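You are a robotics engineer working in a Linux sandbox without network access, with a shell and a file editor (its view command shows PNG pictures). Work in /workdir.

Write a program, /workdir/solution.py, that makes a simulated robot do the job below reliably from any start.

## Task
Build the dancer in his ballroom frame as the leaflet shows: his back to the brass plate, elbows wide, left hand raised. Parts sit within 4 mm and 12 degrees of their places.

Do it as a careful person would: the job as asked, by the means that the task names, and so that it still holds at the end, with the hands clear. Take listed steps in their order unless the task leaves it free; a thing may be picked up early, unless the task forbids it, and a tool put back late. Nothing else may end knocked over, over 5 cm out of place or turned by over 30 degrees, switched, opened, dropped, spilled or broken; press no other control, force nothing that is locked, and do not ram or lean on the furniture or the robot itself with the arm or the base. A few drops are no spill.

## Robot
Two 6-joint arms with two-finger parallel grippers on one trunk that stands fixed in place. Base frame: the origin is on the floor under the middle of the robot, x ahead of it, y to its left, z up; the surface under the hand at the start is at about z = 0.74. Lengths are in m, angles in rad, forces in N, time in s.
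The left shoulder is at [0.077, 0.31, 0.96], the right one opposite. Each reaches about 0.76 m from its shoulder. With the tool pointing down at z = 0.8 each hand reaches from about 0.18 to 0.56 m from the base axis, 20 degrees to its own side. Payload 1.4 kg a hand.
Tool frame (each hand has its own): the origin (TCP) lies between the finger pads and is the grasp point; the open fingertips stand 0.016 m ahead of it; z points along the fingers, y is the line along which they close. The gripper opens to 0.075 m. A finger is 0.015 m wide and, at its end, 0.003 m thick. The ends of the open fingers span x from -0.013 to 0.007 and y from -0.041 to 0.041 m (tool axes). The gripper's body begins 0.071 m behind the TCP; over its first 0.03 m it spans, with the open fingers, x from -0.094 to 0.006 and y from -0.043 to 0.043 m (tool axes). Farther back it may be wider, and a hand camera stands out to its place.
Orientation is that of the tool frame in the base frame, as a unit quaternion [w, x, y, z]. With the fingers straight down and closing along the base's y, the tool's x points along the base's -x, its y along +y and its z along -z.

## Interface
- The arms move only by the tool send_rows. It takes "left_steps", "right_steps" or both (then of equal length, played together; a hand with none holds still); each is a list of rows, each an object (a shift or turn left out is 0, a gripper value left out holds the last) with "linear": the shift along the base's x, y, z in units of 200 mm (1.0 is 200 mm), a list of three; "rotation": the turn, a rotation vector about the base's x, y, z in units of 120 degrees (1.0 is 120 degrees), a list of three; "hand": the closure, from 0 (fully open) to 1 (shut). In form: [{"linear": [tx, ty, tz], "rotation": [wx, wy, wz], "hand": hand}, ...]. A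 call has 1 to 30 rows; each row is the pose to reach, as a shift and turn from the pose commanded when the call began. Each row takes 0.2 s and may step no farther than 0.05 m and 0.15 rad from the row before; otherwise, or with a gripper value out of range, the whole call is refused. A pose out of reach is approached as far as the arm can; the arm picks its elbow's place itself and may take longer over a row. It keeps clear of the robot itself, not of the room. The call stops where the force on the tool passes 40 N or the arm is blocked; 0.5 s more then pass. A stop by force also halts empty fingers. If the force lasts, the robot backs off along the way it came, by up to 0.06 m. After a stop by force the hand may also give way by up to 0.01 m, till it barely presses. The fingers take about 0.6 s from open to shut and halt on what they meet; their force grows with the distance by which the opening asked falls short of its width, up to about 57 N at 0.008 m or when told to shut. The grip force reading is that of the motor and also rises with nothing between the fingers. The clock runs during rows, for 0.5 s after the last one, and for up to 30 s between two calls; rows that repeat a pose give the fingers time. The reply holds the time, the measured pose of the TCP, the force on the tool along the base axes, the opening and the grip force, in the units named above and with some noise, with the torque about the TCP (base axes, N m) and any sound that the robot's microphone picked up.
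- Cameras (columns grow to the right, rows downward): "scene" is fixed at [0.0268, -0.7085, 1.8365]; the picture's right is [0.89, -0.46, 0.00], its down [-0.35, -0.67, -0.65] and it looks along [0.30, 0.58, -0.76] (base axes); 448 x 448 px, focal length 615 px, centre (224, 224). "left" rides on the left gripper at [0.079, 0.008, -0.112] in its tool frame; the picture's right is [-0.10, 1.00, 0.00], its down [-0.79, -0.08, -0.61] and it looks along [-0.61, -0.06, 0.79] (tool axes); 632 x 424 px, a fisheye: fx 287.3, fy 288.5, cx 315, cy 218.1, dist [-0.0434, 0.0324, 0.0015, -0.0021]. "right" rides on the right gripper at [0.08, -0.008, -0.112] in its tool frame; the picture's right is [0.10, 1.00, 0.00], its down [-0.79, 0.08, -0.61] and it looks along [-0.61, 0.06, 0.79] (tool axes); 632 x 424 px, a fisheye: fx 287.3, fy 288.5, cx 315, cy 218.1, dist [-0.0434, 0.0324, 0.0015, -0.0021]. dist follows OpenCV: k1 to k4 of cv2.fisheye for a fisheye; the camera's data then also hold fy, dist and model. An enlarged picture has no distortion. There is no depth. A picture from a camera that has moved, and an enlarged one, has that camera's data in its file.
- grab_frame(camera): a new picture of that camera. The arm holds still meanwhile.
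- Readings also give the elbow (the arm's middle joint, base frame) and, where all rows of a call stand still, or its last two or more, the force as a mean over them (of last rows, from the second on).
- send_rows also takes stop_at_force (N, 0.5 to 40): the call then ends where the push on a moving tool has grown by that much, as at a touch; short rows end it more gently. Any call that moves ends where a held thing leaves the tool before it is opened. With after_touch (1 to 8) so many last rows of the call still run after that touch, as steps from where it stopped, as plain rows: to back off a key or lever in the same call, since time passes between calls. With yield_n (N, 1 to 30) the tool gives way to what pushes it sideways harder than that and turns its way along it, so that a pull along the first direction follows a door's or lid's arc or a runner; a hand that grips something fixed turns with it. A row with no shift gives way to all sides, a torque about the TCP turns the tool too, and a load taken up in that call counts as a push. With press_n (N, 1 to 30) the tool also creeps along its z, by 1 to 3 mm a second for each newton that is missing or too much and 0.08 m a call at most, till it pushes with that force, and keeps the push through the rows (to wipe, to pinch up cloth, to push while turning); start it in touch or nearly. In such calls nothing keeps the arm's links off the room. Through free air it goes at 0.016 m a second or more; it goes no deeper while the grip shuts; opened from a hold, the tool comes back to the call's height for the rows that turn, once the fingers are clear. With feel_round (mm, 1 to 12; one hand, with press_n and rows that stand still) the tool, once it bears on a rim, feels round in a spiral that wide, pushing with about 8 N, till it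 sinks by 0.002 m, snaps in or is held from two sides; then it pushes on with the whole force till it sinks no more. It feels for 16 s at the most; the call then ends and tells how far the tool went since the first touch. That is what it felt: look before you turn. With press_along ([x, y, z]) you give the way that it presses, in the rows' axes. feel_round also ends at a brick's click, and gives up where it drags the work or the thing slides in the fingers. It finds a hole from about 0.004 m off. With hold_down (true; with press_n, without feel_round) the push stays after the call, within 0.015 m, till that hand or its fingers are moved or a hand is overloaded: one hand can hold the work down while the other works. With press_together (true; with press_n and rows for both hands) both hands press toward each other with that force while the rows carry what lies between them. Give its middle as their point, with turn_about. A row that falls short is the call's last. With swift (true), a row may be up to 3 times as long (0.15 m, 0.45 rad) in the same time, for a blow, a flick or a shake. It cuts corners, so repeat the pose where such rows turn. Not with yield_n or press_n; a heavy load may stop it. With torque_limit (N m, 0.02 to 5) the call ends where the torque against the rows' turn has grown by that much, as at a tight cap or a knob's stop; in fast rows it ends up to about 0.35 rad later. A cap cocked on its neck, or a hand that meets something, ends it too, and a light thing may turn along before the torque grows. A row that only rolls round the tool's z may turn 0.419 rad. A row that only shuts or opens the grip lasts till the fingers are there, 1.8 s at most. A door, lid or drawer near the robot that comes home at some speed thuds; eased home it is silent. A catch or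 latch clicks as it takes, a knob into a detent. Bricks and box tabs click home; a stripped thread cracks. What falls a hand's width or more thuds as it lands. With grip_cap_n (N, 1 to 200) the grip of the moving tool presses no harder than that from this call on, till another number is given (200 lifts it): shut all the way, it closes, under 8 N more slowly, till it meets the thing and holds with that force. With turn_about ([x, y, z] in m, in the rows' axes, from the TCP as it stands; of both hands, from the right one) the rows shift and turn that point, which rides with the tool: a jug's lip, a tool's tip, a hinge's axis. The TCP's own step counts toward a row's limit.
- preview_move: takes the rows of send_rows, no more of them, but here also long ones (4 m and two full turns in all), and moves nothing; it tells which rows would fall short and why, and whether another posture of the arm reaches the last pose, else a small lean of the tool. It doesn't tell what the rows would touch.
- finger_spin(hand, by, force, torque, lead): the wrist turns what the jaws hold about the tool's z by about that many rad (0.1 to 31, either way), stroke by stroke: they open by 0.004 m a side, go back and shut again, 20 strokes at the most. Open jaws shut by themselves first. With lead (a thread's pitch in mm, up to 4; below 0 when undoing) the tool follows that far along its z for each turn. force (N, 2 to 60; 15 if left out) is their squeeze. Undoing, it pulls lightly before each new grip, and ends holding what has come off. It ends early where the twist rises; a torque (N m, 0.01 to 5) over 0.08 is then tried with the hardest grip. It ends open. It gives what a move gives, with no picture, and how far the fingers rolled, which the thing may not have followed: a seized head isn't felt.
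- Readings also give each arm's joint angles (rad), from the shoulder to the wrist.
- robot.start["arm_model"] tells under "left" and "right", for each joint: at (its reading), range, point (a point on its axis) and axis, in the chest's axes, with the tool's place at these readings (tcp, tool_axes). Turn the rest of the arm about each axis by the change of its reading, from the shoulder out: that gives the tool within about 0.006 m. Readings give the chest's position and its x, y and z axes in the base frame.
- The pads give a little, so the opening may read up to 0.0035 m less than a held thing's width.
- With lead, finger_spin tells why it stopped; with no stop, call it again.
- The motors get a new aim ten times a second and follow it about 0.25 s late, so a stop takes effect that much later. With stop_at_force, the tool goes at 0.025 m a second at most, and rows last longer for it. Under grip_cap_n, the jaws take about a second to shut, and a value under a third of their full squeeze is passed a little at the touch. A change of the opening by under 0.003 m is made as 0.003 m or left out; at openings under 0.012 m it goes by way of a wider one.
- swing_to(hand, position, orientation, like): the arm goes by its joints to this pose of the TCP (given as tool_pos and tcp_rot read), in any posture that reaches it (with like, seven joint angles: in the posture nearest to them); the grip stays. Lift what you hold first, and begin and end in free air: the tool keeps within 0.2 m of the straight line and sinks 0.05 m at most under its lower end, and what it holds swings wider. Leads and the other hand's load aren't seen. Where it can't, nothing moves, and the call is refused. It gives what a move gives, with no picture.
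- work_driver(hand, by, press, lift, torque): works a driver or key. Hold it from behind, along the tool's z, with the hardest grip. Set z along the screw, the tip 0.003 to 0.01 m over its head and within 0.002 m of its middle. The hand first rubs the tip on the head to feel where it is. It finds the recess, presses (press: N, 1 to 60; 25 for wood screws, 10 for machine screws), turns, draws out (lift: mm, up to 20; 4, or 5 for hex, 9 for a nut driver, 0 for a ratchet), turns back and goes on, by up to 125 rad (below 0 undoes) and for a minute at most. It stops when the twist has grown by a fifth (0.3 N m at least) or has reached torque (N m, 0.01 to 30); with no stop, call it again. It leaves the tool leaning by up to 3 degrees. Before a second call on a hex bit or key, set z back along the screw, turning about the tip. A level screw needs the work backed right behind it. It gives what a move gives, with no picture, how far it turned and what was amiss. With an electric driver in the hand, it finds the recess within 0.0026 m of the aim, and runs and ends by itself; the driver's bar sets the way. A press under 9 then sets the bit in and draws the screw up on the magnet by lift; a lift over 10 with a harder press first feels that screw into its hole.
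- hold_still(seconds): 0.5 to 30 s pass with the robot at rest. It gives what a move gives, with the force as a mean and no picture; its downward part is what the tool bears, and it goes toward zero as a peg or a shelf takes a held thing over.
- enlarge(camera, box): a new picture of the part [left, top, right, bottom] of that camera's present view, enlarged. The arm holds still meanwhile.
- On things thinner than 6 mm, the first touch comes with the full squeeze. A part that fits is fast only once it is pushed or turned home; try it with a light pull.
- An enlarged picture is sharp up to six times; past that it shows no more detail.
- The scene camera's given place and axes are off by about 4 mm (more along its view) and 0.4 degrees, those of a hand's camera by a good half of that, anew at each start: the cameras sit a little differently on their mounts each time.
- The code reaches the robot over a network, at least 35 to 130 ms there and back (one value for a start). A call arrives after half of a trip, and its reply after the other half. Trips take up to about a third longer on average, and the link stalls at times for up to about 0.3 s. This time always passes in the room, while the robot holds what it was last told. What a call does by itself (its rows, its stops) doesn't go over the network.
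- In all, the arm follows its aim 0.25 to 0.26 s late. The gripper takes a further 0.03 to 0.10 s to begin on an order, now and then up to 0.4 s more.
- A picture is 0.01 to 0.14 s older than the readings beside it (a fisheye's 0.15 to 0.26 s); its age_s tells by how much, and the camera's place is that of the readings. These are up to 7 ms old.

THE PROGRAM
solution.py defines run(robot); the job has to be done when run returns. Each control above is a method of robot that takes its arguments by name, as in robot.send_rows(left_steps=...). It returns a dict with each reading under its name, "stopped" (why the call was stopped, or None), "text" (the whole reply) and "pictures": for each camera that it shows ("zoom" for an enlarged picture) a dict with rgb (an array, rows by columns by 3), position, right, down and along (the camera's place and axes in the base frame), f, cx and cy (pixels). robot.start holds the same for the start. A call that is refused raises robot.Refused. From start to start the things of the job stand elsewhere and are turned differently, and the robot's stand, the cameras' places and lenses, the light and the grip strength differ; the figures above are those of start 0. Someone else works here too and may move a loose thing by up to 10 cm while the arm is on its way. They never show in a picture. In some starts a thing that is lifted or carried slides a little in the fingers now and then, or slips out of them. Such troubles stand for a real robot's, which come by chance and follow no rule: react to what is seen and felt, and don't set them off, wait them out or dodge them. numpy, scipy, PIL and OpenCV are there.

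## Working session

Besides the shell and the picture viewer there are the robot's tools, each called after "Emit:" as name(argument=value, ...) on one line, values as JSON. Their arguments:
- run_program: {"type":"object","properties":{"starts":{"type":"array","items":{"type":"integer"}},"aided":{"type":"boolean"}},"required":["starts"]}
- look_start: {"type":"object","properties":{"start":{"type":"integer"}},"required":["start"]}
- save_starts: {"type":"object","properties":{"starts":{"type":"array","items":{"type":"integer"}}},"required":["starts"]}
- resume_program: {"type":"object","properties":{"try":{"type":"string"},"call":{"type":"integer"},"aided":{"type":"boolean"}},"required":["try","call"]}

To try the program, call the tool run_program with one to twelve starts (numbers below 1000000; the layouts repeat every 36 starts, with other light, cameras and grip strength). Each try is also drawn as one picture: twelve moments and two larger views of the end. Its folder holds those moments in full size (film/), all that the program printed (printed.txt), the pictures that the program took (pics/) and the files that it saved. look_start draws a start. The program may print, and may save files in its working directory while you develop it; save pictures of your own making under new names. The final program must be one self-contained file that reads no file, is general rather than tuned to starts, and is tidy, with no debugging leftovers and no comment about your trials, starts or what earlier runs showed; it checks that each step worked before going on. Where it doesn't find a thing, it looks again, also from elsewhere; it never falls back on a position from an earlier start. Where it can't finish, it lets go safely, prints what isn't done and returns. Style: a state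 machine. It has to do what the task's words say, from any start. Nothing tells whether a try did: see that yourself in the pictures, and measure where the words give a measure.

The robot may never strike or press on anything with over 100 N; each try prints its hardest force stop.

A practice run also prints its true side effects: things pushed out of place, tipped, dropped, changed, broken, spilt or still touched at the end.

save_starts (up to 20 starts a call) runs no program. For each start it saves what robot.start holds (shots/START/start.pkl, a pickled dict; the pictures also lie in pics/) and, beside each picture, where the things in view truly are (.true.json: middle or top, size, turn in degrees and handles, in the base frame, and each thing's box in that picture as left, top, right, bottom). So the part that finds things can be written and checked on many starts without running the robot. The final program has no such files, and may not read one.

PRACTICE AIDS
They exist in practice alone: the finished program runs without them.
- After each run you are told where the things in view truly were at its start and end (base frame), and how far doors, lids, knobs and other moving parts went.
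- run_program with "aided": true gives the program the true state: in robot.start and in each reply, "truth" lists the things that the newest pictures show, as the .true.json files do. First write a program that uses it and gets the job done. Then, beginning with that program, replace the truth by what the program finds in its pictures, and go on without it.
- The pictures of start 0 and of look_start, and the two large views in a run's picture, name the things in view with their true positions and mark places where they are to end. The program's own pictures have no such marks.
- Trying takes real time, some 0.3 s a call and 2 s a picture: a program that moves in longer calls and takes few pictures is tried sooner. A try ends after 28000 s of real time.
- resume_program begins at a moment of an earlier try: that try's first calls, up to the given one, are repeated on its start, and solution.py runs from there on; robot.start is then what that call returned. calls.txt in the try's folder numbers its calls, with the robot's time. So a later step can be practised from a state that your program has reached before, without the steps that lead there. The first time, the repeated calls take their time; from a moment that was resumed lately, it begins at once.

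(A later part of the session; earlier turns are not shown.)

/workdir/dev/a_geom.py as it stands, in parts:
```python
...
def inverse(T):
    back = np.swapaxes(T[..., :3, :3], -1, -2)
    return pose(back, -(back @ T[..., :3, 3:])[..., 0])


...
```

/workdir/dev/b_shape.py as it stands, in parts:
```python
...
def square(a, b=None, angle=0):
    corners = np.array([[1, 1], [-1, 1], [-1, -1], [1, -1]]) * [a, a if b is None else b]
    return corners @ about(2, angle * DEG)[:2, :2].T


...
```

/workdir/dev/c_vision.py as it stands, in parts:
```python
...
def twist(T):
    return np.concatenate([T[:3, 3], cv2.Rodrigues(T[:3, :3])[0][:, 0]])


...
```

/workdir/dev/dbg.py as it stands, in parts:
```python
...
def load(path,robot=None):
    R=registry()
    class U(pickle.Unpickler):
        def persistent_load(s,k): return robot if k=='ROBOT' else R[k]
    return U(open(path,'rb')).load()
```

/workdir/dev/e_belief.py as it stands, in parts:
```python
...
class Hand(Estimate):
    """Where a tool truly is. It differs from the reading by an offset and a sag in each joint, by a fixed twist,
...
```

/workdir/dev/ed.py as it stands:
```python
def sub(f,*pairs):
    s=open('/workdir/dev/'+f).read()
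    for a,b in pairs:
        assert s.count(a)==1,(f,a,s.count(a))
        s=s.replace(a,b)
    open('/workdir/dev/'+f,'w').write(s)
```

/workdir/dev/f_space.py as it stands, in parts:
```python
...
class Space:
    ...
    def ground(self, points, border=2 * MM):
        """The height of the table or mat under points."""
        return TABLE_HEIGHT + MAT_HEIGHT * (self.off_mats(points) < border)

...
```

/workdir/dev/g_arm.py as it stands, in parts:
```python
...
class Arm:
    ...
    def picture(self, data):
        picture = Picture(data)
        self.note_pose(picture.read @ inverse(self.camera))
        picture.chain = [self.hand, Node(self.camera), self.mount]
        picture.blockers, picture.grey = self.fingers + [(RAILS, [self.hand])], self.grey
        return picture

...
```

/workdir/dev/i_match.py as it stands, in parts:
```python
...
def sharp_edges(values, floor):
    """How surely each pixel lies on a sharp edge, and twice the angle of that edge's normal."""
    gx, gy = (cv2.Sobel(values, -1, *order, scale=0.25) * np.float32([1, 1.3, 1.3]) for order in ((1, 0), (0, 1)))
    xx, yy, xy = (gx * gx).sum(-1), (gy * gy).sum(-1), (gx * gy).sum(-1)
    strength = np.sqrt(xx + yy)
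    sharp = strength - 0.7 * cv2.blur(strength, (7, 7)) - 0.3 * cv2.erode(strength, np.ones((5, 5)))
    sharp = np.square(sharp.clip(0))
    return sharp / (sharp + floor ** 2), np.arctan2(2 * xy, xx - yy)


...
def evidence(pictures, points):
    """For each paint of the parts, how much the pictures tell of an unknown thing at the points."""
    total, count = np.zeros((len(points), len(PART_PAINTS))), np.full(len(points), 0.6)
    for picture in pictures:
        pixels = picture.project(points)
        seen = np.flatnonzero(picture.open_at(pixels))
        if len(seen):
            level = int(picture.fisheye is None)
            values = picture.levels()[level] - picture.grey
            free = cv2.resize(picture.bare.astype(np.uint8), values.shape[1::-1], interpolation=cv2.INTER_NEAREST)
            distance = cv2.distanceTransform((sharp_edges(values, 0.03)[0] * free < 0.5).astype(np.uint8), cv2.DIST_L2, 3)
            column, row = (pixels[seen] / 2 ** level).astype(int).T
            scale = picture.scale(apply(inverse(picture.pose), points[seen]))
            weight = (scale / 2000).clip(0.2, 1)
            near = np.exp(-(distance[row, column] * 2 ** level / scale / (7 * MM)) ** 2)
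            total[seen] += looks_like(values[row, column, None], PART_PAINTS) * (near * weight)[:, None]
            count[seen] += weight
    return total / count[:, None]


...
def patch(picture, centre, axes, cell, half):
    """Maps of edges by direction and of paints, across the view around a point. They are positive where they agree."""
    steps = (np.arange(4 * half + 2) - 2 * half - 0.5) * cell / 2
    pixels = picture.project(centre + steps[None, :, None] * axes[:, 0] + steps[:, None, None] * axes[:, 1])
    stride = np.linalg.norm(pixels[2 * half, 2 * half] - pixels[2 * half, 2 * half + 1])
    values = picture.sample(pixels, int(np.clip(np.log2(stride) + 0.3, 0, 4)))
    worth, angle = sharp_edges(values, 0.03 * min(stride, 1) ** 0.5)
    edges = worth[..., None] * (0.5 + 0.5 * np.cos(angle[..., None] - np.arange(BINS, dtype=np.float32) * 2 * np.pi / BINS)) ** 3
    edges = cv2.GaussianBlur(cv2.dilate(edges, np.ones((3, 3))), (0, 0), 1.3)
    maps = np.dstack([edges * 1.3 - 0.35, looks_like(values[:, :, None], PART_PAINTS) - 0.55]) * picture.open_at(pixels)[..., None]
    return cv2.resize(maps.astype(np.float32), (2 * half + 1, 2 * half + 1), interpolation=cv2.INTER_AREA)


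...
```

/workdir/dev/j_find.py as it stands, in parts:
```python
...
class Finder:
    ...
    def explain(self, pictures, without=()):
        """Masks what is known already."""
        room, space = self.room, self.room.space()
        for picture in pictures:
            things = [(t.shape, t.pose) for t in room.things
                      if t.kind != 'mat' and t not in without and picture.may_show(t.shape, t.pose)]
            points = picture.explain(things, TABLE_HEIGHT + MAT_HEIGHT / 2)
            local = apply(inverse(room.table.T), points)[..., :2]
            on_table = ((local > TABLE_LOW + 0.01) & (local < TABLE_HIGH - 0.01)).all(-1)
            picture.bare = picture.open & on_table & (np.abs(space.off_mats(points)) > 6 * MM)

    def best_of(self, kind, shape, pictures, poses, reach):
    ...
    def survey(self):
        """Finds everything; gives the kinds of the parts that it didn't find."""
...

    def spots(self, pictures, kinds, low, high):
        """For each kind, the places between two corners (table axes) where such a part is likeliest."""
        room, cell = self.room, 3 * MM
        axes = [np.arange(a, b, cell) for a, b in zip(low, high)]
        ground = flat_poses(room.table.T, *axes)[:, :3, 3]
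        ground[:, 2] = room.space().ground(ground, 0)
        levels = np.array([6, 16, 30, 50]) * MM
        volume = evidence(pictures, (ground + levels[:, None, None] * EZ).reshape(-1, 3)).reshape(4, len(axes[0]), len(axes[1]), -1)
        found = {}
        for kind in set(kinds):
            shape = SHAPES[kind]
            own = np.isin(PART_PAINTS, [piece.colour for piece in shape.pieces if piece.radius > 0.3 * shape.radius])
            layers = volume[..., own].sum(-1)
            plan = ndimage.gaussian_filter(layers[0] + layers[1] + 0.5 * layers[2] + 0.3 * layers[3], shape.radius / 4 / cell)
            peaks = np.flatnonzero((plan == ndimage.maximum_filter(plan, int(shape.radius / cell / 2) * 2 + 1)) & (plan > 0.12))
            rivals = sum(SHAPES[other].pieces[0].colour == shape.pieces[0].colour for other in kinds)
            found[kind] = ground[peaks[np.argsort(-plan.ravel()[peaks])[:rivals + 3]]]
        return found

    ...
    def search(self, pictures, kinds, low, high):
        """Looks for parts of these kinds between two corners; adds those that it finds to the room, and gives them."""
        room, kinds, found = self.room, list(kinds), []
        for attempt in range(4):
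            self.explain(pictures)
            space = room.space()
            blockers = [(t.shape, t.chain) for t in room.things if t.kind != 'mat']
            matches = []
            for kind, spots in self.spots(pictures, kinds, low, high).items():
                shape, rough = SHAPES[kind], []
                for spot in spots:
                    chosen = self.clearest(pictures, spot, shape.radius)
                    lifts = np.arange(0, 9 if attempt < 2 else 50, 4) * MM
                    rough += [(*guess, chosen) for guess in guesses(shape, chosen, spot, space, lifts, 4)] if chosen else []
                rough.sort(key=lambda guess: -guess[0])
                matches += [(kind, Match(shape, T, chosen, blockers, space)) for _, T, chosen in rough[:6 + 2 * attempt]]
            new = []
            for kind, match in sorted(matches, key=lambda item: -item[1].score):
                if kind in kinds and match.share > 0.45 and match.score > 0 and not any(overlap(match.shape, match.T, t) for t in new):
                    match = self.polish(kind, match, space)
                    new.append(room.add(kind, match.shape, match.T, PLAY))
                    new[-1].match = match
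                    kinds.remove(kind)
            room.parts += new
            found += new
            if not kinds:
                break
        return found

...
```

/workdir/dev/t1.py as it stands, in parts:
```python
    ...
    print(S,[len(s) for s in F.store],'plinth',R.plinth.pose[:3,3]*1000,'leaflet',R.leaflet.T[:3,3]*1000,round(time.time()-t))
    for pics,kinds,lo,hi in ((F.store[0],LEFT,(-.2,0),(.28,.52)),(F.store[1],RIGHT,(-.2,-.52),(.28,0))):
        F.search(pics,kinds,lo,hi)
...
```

View /workdir/pics/t.png

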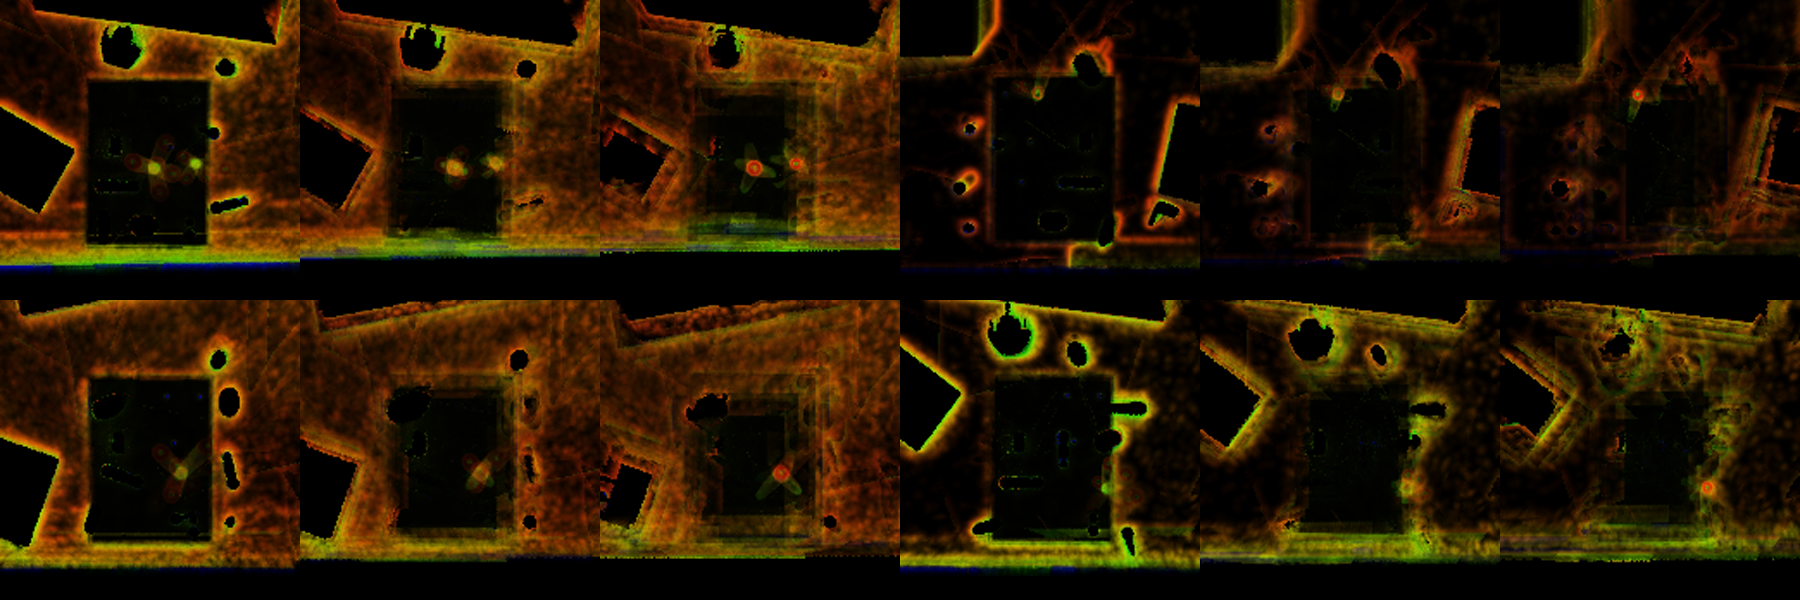

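```bash
cd /workdir/dev; python - <<'E'
from ed import sub
sub('i_match.py',('''    xx, yy, xy = (gx * gx).sum(-1), (gy * gy).sum(-1), (gx * gy).sum(-1)
    strength = np.sqrt(xx + yy)
    sharp = strength - 0.7 * cv2.blur(strength, (7, 7)) - 0.3 * cv2.erode(strength, np.ones((5, 5)))
    sharp = np.square(sharp.clip(0))
    return sharp / (sharp + floor ** 2), np.arctan2(2 * xy, xx - yy)
''','''    cosine, sine = (cv2.GaussianBlur(product.sum(-1), (0, 0), 0.9) for product in (gx * gx - gy * gy, 2 * gx * gy))
    strength = np.sqrt(np.hypot(cosine, sine))
    sharp = np.square((strength - 0.6 * cv2.blur(strength, (9, 9)) - 0.4 * cv2.erode(strength, np.ones((7, 7)))).clip(0))
    return sharp / (sharp + (floor + np.percentile(strength, 30)) ** 2), np.arctan2(sine, cosine)
'''),('sharp_edges(values, 0.03)[0]','sharp_edges(values, 0.022)[0]'),('sharp_edges(values, 0.03 * min','sharp_edges(values, 0.012 * min'))
sub('j_find.py',("picture.bare = picture.open & on_table","margin = 4 if picture.fisheye is None else 1\n            picture.bare = ndimage.binary_erosion(picture.open, iterations=margin, border_value=1) & on_table"),
(" & on_table & (np.abs"," \\\n                & on_table & (np.abs"),("rivals + 3]]]","rivals + 3 + 2 * attempt]]]"),("def spots(self, pictures, kinds, low, high):","def spots(self, pictures, kinds, low, high, attempt):"),("self.spots(pictures, kinds, low, high)","self.spots(pictures, kinds, low, high, attempt)"),
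("np.array([6, 16, 30, 50])","np.array([6, 16, 32, 55])"))
E
python t4.py
```

```text
(no output)
```

View /workdir/pics/t.png

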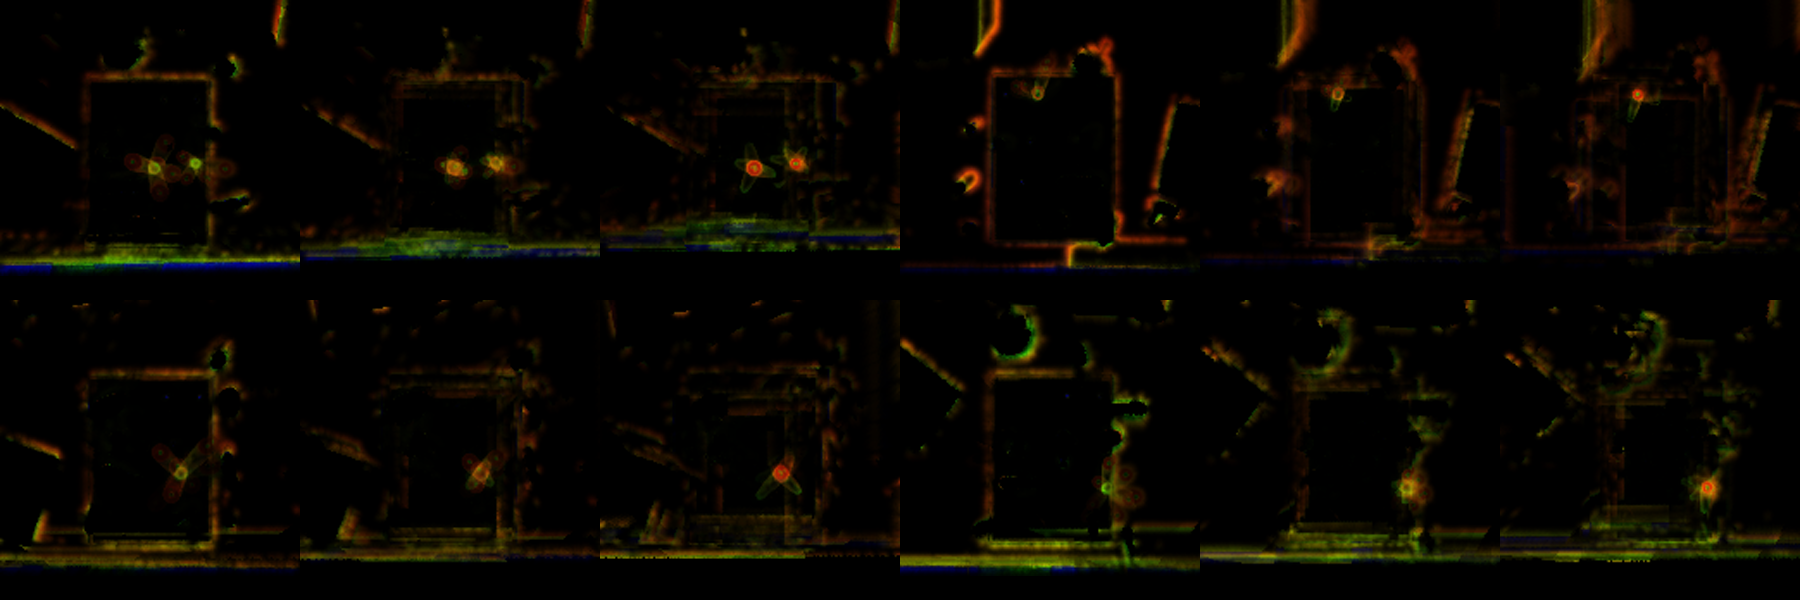

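```bash
cd /workdir/dev; python - <<'E'
from ed import sub
sub('j_find.py',("layers[0] + layers[1] + 0.5 * layers[2] + 0.3 * layers[3]","layers[:2].sum(0) + 0.7 * layers[2:].sum(0)"),("(points)) > 6 * MM","(points)) > 8 * MM"),
("        found = {}\n        for kind in set(kinds):","        volume[:, ground[:, 0].reshape(volume.shape[1:3]) < 0.16] = 0\n        found = {}\n        for kind in dict.fromkeys(kinds):"))
E
sed -i 's/(-.2,0)/(-.185,0)/;s/(-.2,-.52)/(-.185,-.52)/' t1.py
(python t1.py 0 1 3 > /tmp/a.txt 2>&1 &  python t1.py 6 11 17 > /tmp/b.txt 2>&1; wait); cat /tmp/a.txt /tmp/b.txt | sed 's/ d[-0-9]*//g'
```

```text
0 [40, 40] plinth [384.03 171.55 741.11] leaflet [ 198.8  -277.41    1.36] 0
upper arm 191 s0.77 h4 t0 | waist ring 150 s0.85 h4 t165 | pelvis 145 s0.70 h2 t0 | left scapula 118 s0.72 h0 t45 | shoe 115 s0.86 h0 t16 | shin 100 s0.83 h1 t0 | thigh 100 s0.77 h1 t0 | neck ring 66 s0.84 h1 t1 | raised forearm 62 s0.67 h2 t1 | raised hand 52 s0.74 h3 t0 | chest 266 s0.76 h1 t0 | upper arm 225 s0.87 h2 t1 | level forearm 215 s0.86 h2 t1 | waist ring 166 s0.91 h2 t17 | right scapula 160 s0.87 h-3 t0 | shoe 138 s0.93 h1 t0 | level hand 136 s0.83 h0 t39 | shin 105 s0.90 h-0 t1 | thigh 104 s0.84 h1 t1 | head 97 s0.64 h-1 t1
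20 35
1 [43, 42] plinth [327.75  99.17 740.95] leaflet [ 232.26 -268.98    1.44] 0
upper arm 223 s0.85 h3 t0 | pelvis 174 s0.82 h1 t0 | waist ring 164 s0.92 h2 t1 | left scapula 130 s0.75 h-0 t43 | thigh 118 s0.88 h2 t0 | shin 116 s0.91 h1 t0 | shoe 111 s0.85 h1 t0 | neck ring 80 s0.96 h-0 t0 | raised forearm 74 s0.74 h0 t1 | raised hand 51 s0.78 h3 t0 | chest 303 s0.85 h1 t81 | upper arm 203 s0.81 h2 t0 | level forearm 194 s0.78 h2 t0 | waist ring 157 s0.90 h2 t1 | right scapula 120 s0.85 h-3 t0 | thigh 114 s0.83 h2 t0 | level hand 113 s0.76 h0 t38 | head 112 s0.66 h-3 t1 | shin 107 s0.85 h0 t0 | shoe 105 s0.81 h0 t0
20 30
3 [45, 43] plinth [337.92 176.12 741.03] leaflet [ 262.11 -284.85    0.86] 0
upper arm 197 s0.84 h2 t1 | left scapula 156 s0.80 h-1 t45 | waist ring 146 s0.87 h4 t1 | pelvis 136 s0.74 h1 t15 | shoe 110 s0.86 h1 t1 | thigh 98 s0.83 h2 t0 | neck ring 54 s0.84 h-0 t0 | raised hand 50 s0.81 h1 t0 | raised forearm 38 s0.53 h-3 t19 | shin 85 s0.82 h-5 t0 | chest 328 s0.81 h2 t0 | upper arm 230 s0.83 h1 t0 | level forearm 203 s0.83 h2 t0 | right scapula 157 s0.86 h-3 t0 | waist ring 150 s0.91 h2 t1 | thigh 109 s0.83 h2 t0 | shoe 107 s0.82 h-1 t2 | head 106 s0.62 h-3 t1 | shin 104 s0.90 h1 t0 | level hand 80 s0.72 h-2 t89
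20 33
/workdir/dev/i_match.py:54: RuntimeWarning: overflow encountered in multiply
  near = np.exp(-(distance[row, column] * 2 ** level / scale / (7 * MM)) ** 2)
6 [42, 39] plinth [281.5  119.96 741.07] leaflet [ 292.82 -244.84    0.9 ] 0
upper arm 234 s0.87 h3 t0 | pelvis 174 s0.82 h0 t0 | waist ring 169 s0.94 h2 t1 | left scapula 153 s0.83 h-3 t0 | thigh 122 s0.89 h2 t0 | shoe 120 s0.88 h1 t0 | shin 107 s0.90 h1 t0 | raised forearm 95 s0.87 h1 t1 | neck ring 75 s0.98 h0 t0 | raised hand 63 s0.87 h3 t0 | level forearm 215 s0.85 h3 t1 | chest 211 s0.75 h1 t0 | upper arm 211 s0.83 h2 t0 | waist ring 170 s0.94 h1 t179 | right scapula 143 s0.86 h-3 t0 | head 121 s0.71 h-2 t1 | level hand 120 s0.78 h0 t25 | thigh 113 s0.87 h3 t0 | shoe 108 s0.85 h1 t0 | shin 93 s0.84 h1 t0
20 38
11 [42, 42] plinth [470.29 168.64 740.87] leaflet [ 205.78 -283.62    1.3 ] 0
upper arm 238 s0.87 h3 t1 | pelvis 180 s0.82 h1 t21 | waist ring 166 s0.93 h3 t180 | left scapula 146 s0.85 h-1 t45 | shoe 122 s0.85 h2 t1 | thigh 118 s0.85 h-4 t0 | shin 110 s0.90 h1 t0 | raised forearm 102 s0.88 h1 t1 | neck ring 78 s0.97 h0 t0 | raised hand 57 s0.79 h3 t0 | chest 320 s0.79 h1 t0 | upper arm 231 s0.84 h1 t0 | level forearm 220 s0.86 h3 t0 | waist ring 164 s0.92 h1 t179 | level hand 145 s0.85 h0 t15 | right scapula 134 s0.82 h-2 t45 | shoe 125 s0.88 h0 t0 | thigh 116 s0.87 h2 t0 | shin 113 s0.90 h0 t0 | head 112 s0.66 h-2 t1
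20 28
17 [45, 43] plinth [455.09 176.48 740.06] leaflet [ 268.54 -248.52    1.4 ] 0
upper arm 227 s0.84 h2 t0 | pelvis 192 s0.84 h0 t20 | left scapula 169 s0.88 h-1 t44 | waist ring 153 s0.86 h4 t0 | raised forearm 114 s0.91 h1 t81 | thigh 110 s0.87 h2 t0 | shoe 102 s0.88 h-7 t0 | shin 95 s0.86 h-5 t0 | raised hand 60 s0.87 h1 t0 | neck ring 81 s0.96 h0 t0 | chest 305 s0.86 h-1 t102 | upper arm 220 s0.81 h2 t0 | level forearm 170 s0.76 h2 t0 | waist ring 153 s0.88 h2 t1 | level hand 130 s0.78 h1 t16 | head 109 s0.78 h-4 t74 | shoe 103 s0.84 h1 t15 | shin 95 s0.81 h1 t0 | right scapula 94 s0.81 h-3 t1 | thigh 82 s0.71 h-3 t87
20 33
```

View /workdir/pics/f17.png

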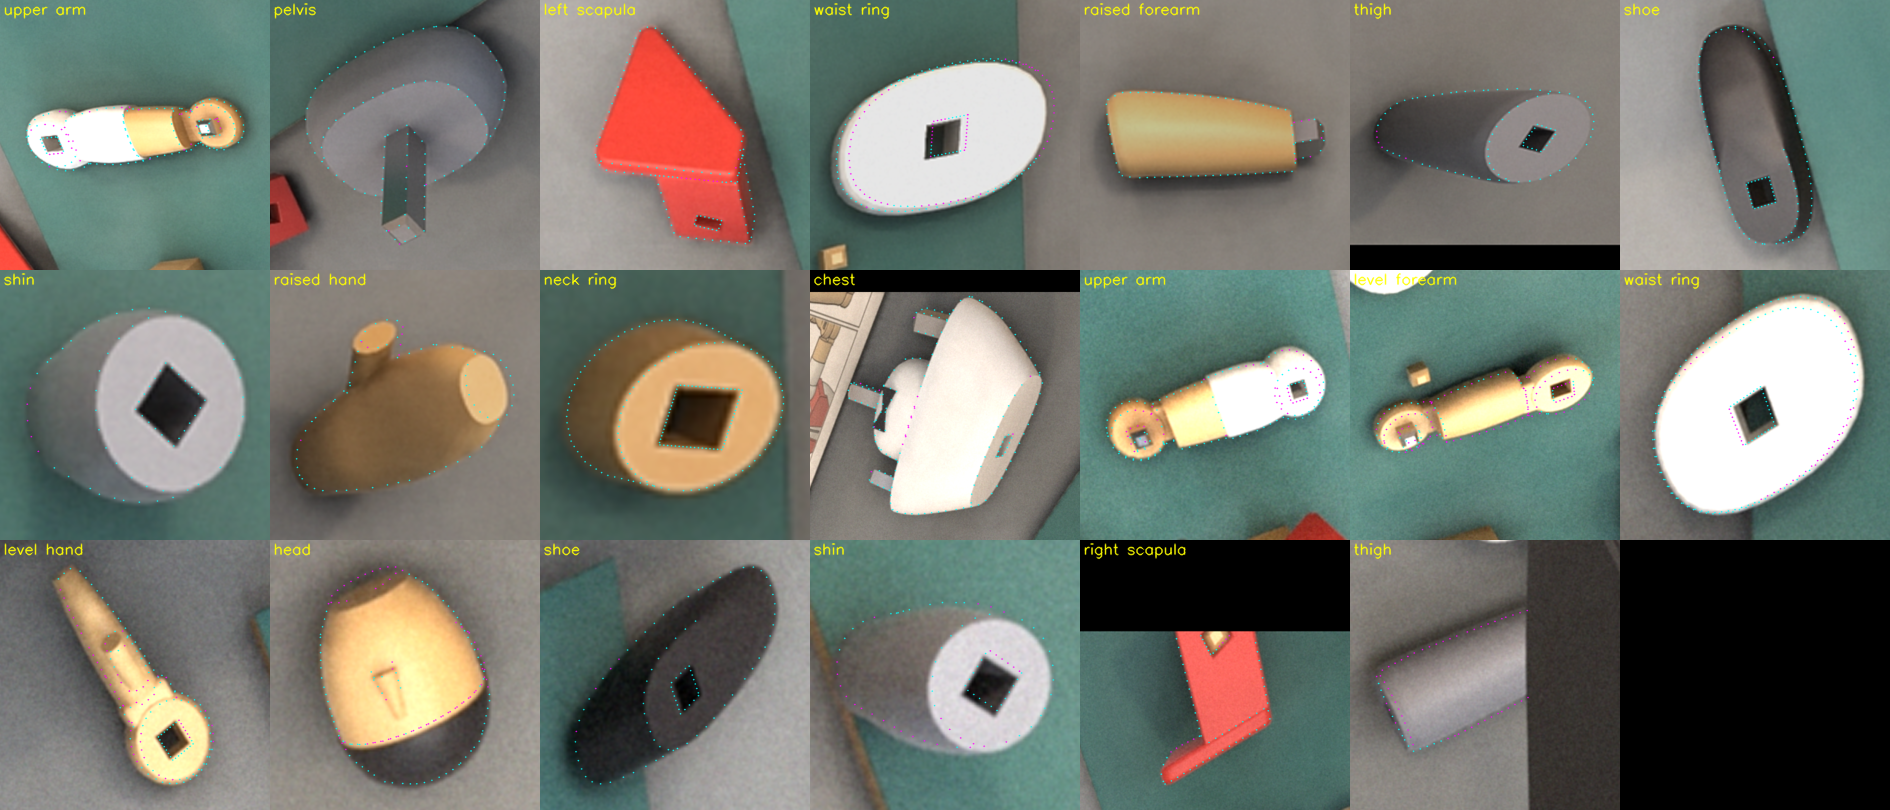

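```bash
cd /workdir/dev
python - <<'E'
from sv import *
from j_find import *
M=[]
for S in (0,1,3,6,11,17):
    F=dbg.load(f'/workdir/runs/014_start{S}/room.pkl')
    for a in F.room.arms:
        v=twist(a.camera@a.mount.T@inverse(a.camera))*1000;m=twist(a.mount.T)*1000;M.append(np.r_[a.camera[:3,:3]@m[:3],a.camera[:3,:3]@m[3:],v[:3]]);print(S,a.side,M[-1],np.sqrt(np.diag(F.room.belief.P)[F.room.belief.slots[a.mount]])*1000)
print(np.mean(M,0),np.std(M,0))
E
```

```text
0 left [ 1.13 -1.1   0.03  1.03  0.6   0.6   1.2  -1.27  0.07] [0.2  0.15 0.09 1.32 1.31 0.88]
0 right [ 1.36  0.64 -0.68  1.73 -0.9  -1.34  1.27  0.56 -0.74] [0.19 0.14 0.09 1.26 1.25 0.86]
1 left [ 3.11 -0.07 -0.07  3.82  0.8   2.75  3.23 -0.71 -0.04] [0.2  0.14 0.08 1.29 1.28 0.85]
1 right [ 2.93  2.46 -0.35  3.04  0.35 -2.02  2.99  2.28 -0.3 ] [0.2  0.15 0.08 1.29 1.29 0.86]
3 left [-1.49  1.73  1.54  2.8   1.41 -4.87 -1.37  1.8   1.63] [0.2  0.14 0.08 1.28 1.29 0.86]
3 right [-3.06  0.72  3.91 -0.98  2.14 -2.63 -2.8   1.04  4.07] [0.19 0.14 0.08 1.28 1.28 0.85]
6 left [ 1.24  1.58 -3.78 -0.84  3.43 -0.35  1.62  1.7  -3.5 ] [0.2  0.15 0.09 1.31 1.31 0.87]
6 right [ 1.24 -1.44  1.8   0.06  0.87 -2.13  1.35 -1.28  1.87] [0.2  0.15 0.09 1.32 1.29 0.89]
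11 left [ 1.5   0.51 -4.67  4.48  4.58  0.34  2.01 -0.01 -4.34] [0.2  0.15 0.08 1.28 1.29 0.83]
11 right [-4.02 -0.    0.19  1.64  3.86  0.4  -3.59 -0.22  0.51] [0.2  0.13 0.08 1.24 1.31 0.82]
17 left [-1.04  1.49  1.05  3.61  7.62 -1.22 -0.19  1.18  1.63] [0.2  0.14 0.08 1.28 1.29 0.85]
17 right [-1.38 -0.21 -0.34 -1.26  4.44 -1.53 -0.87  0.06  0.01] [0.2  0.15 0.09 1.29 1.3  0.87]
[ 0.13  0.53 -0.11  1.59  2.43 -1.    0.4   0.43  0.07] [2.18 1.12 2.21 1.92 2.3  1.85 2.09 1.14 2.18]
```

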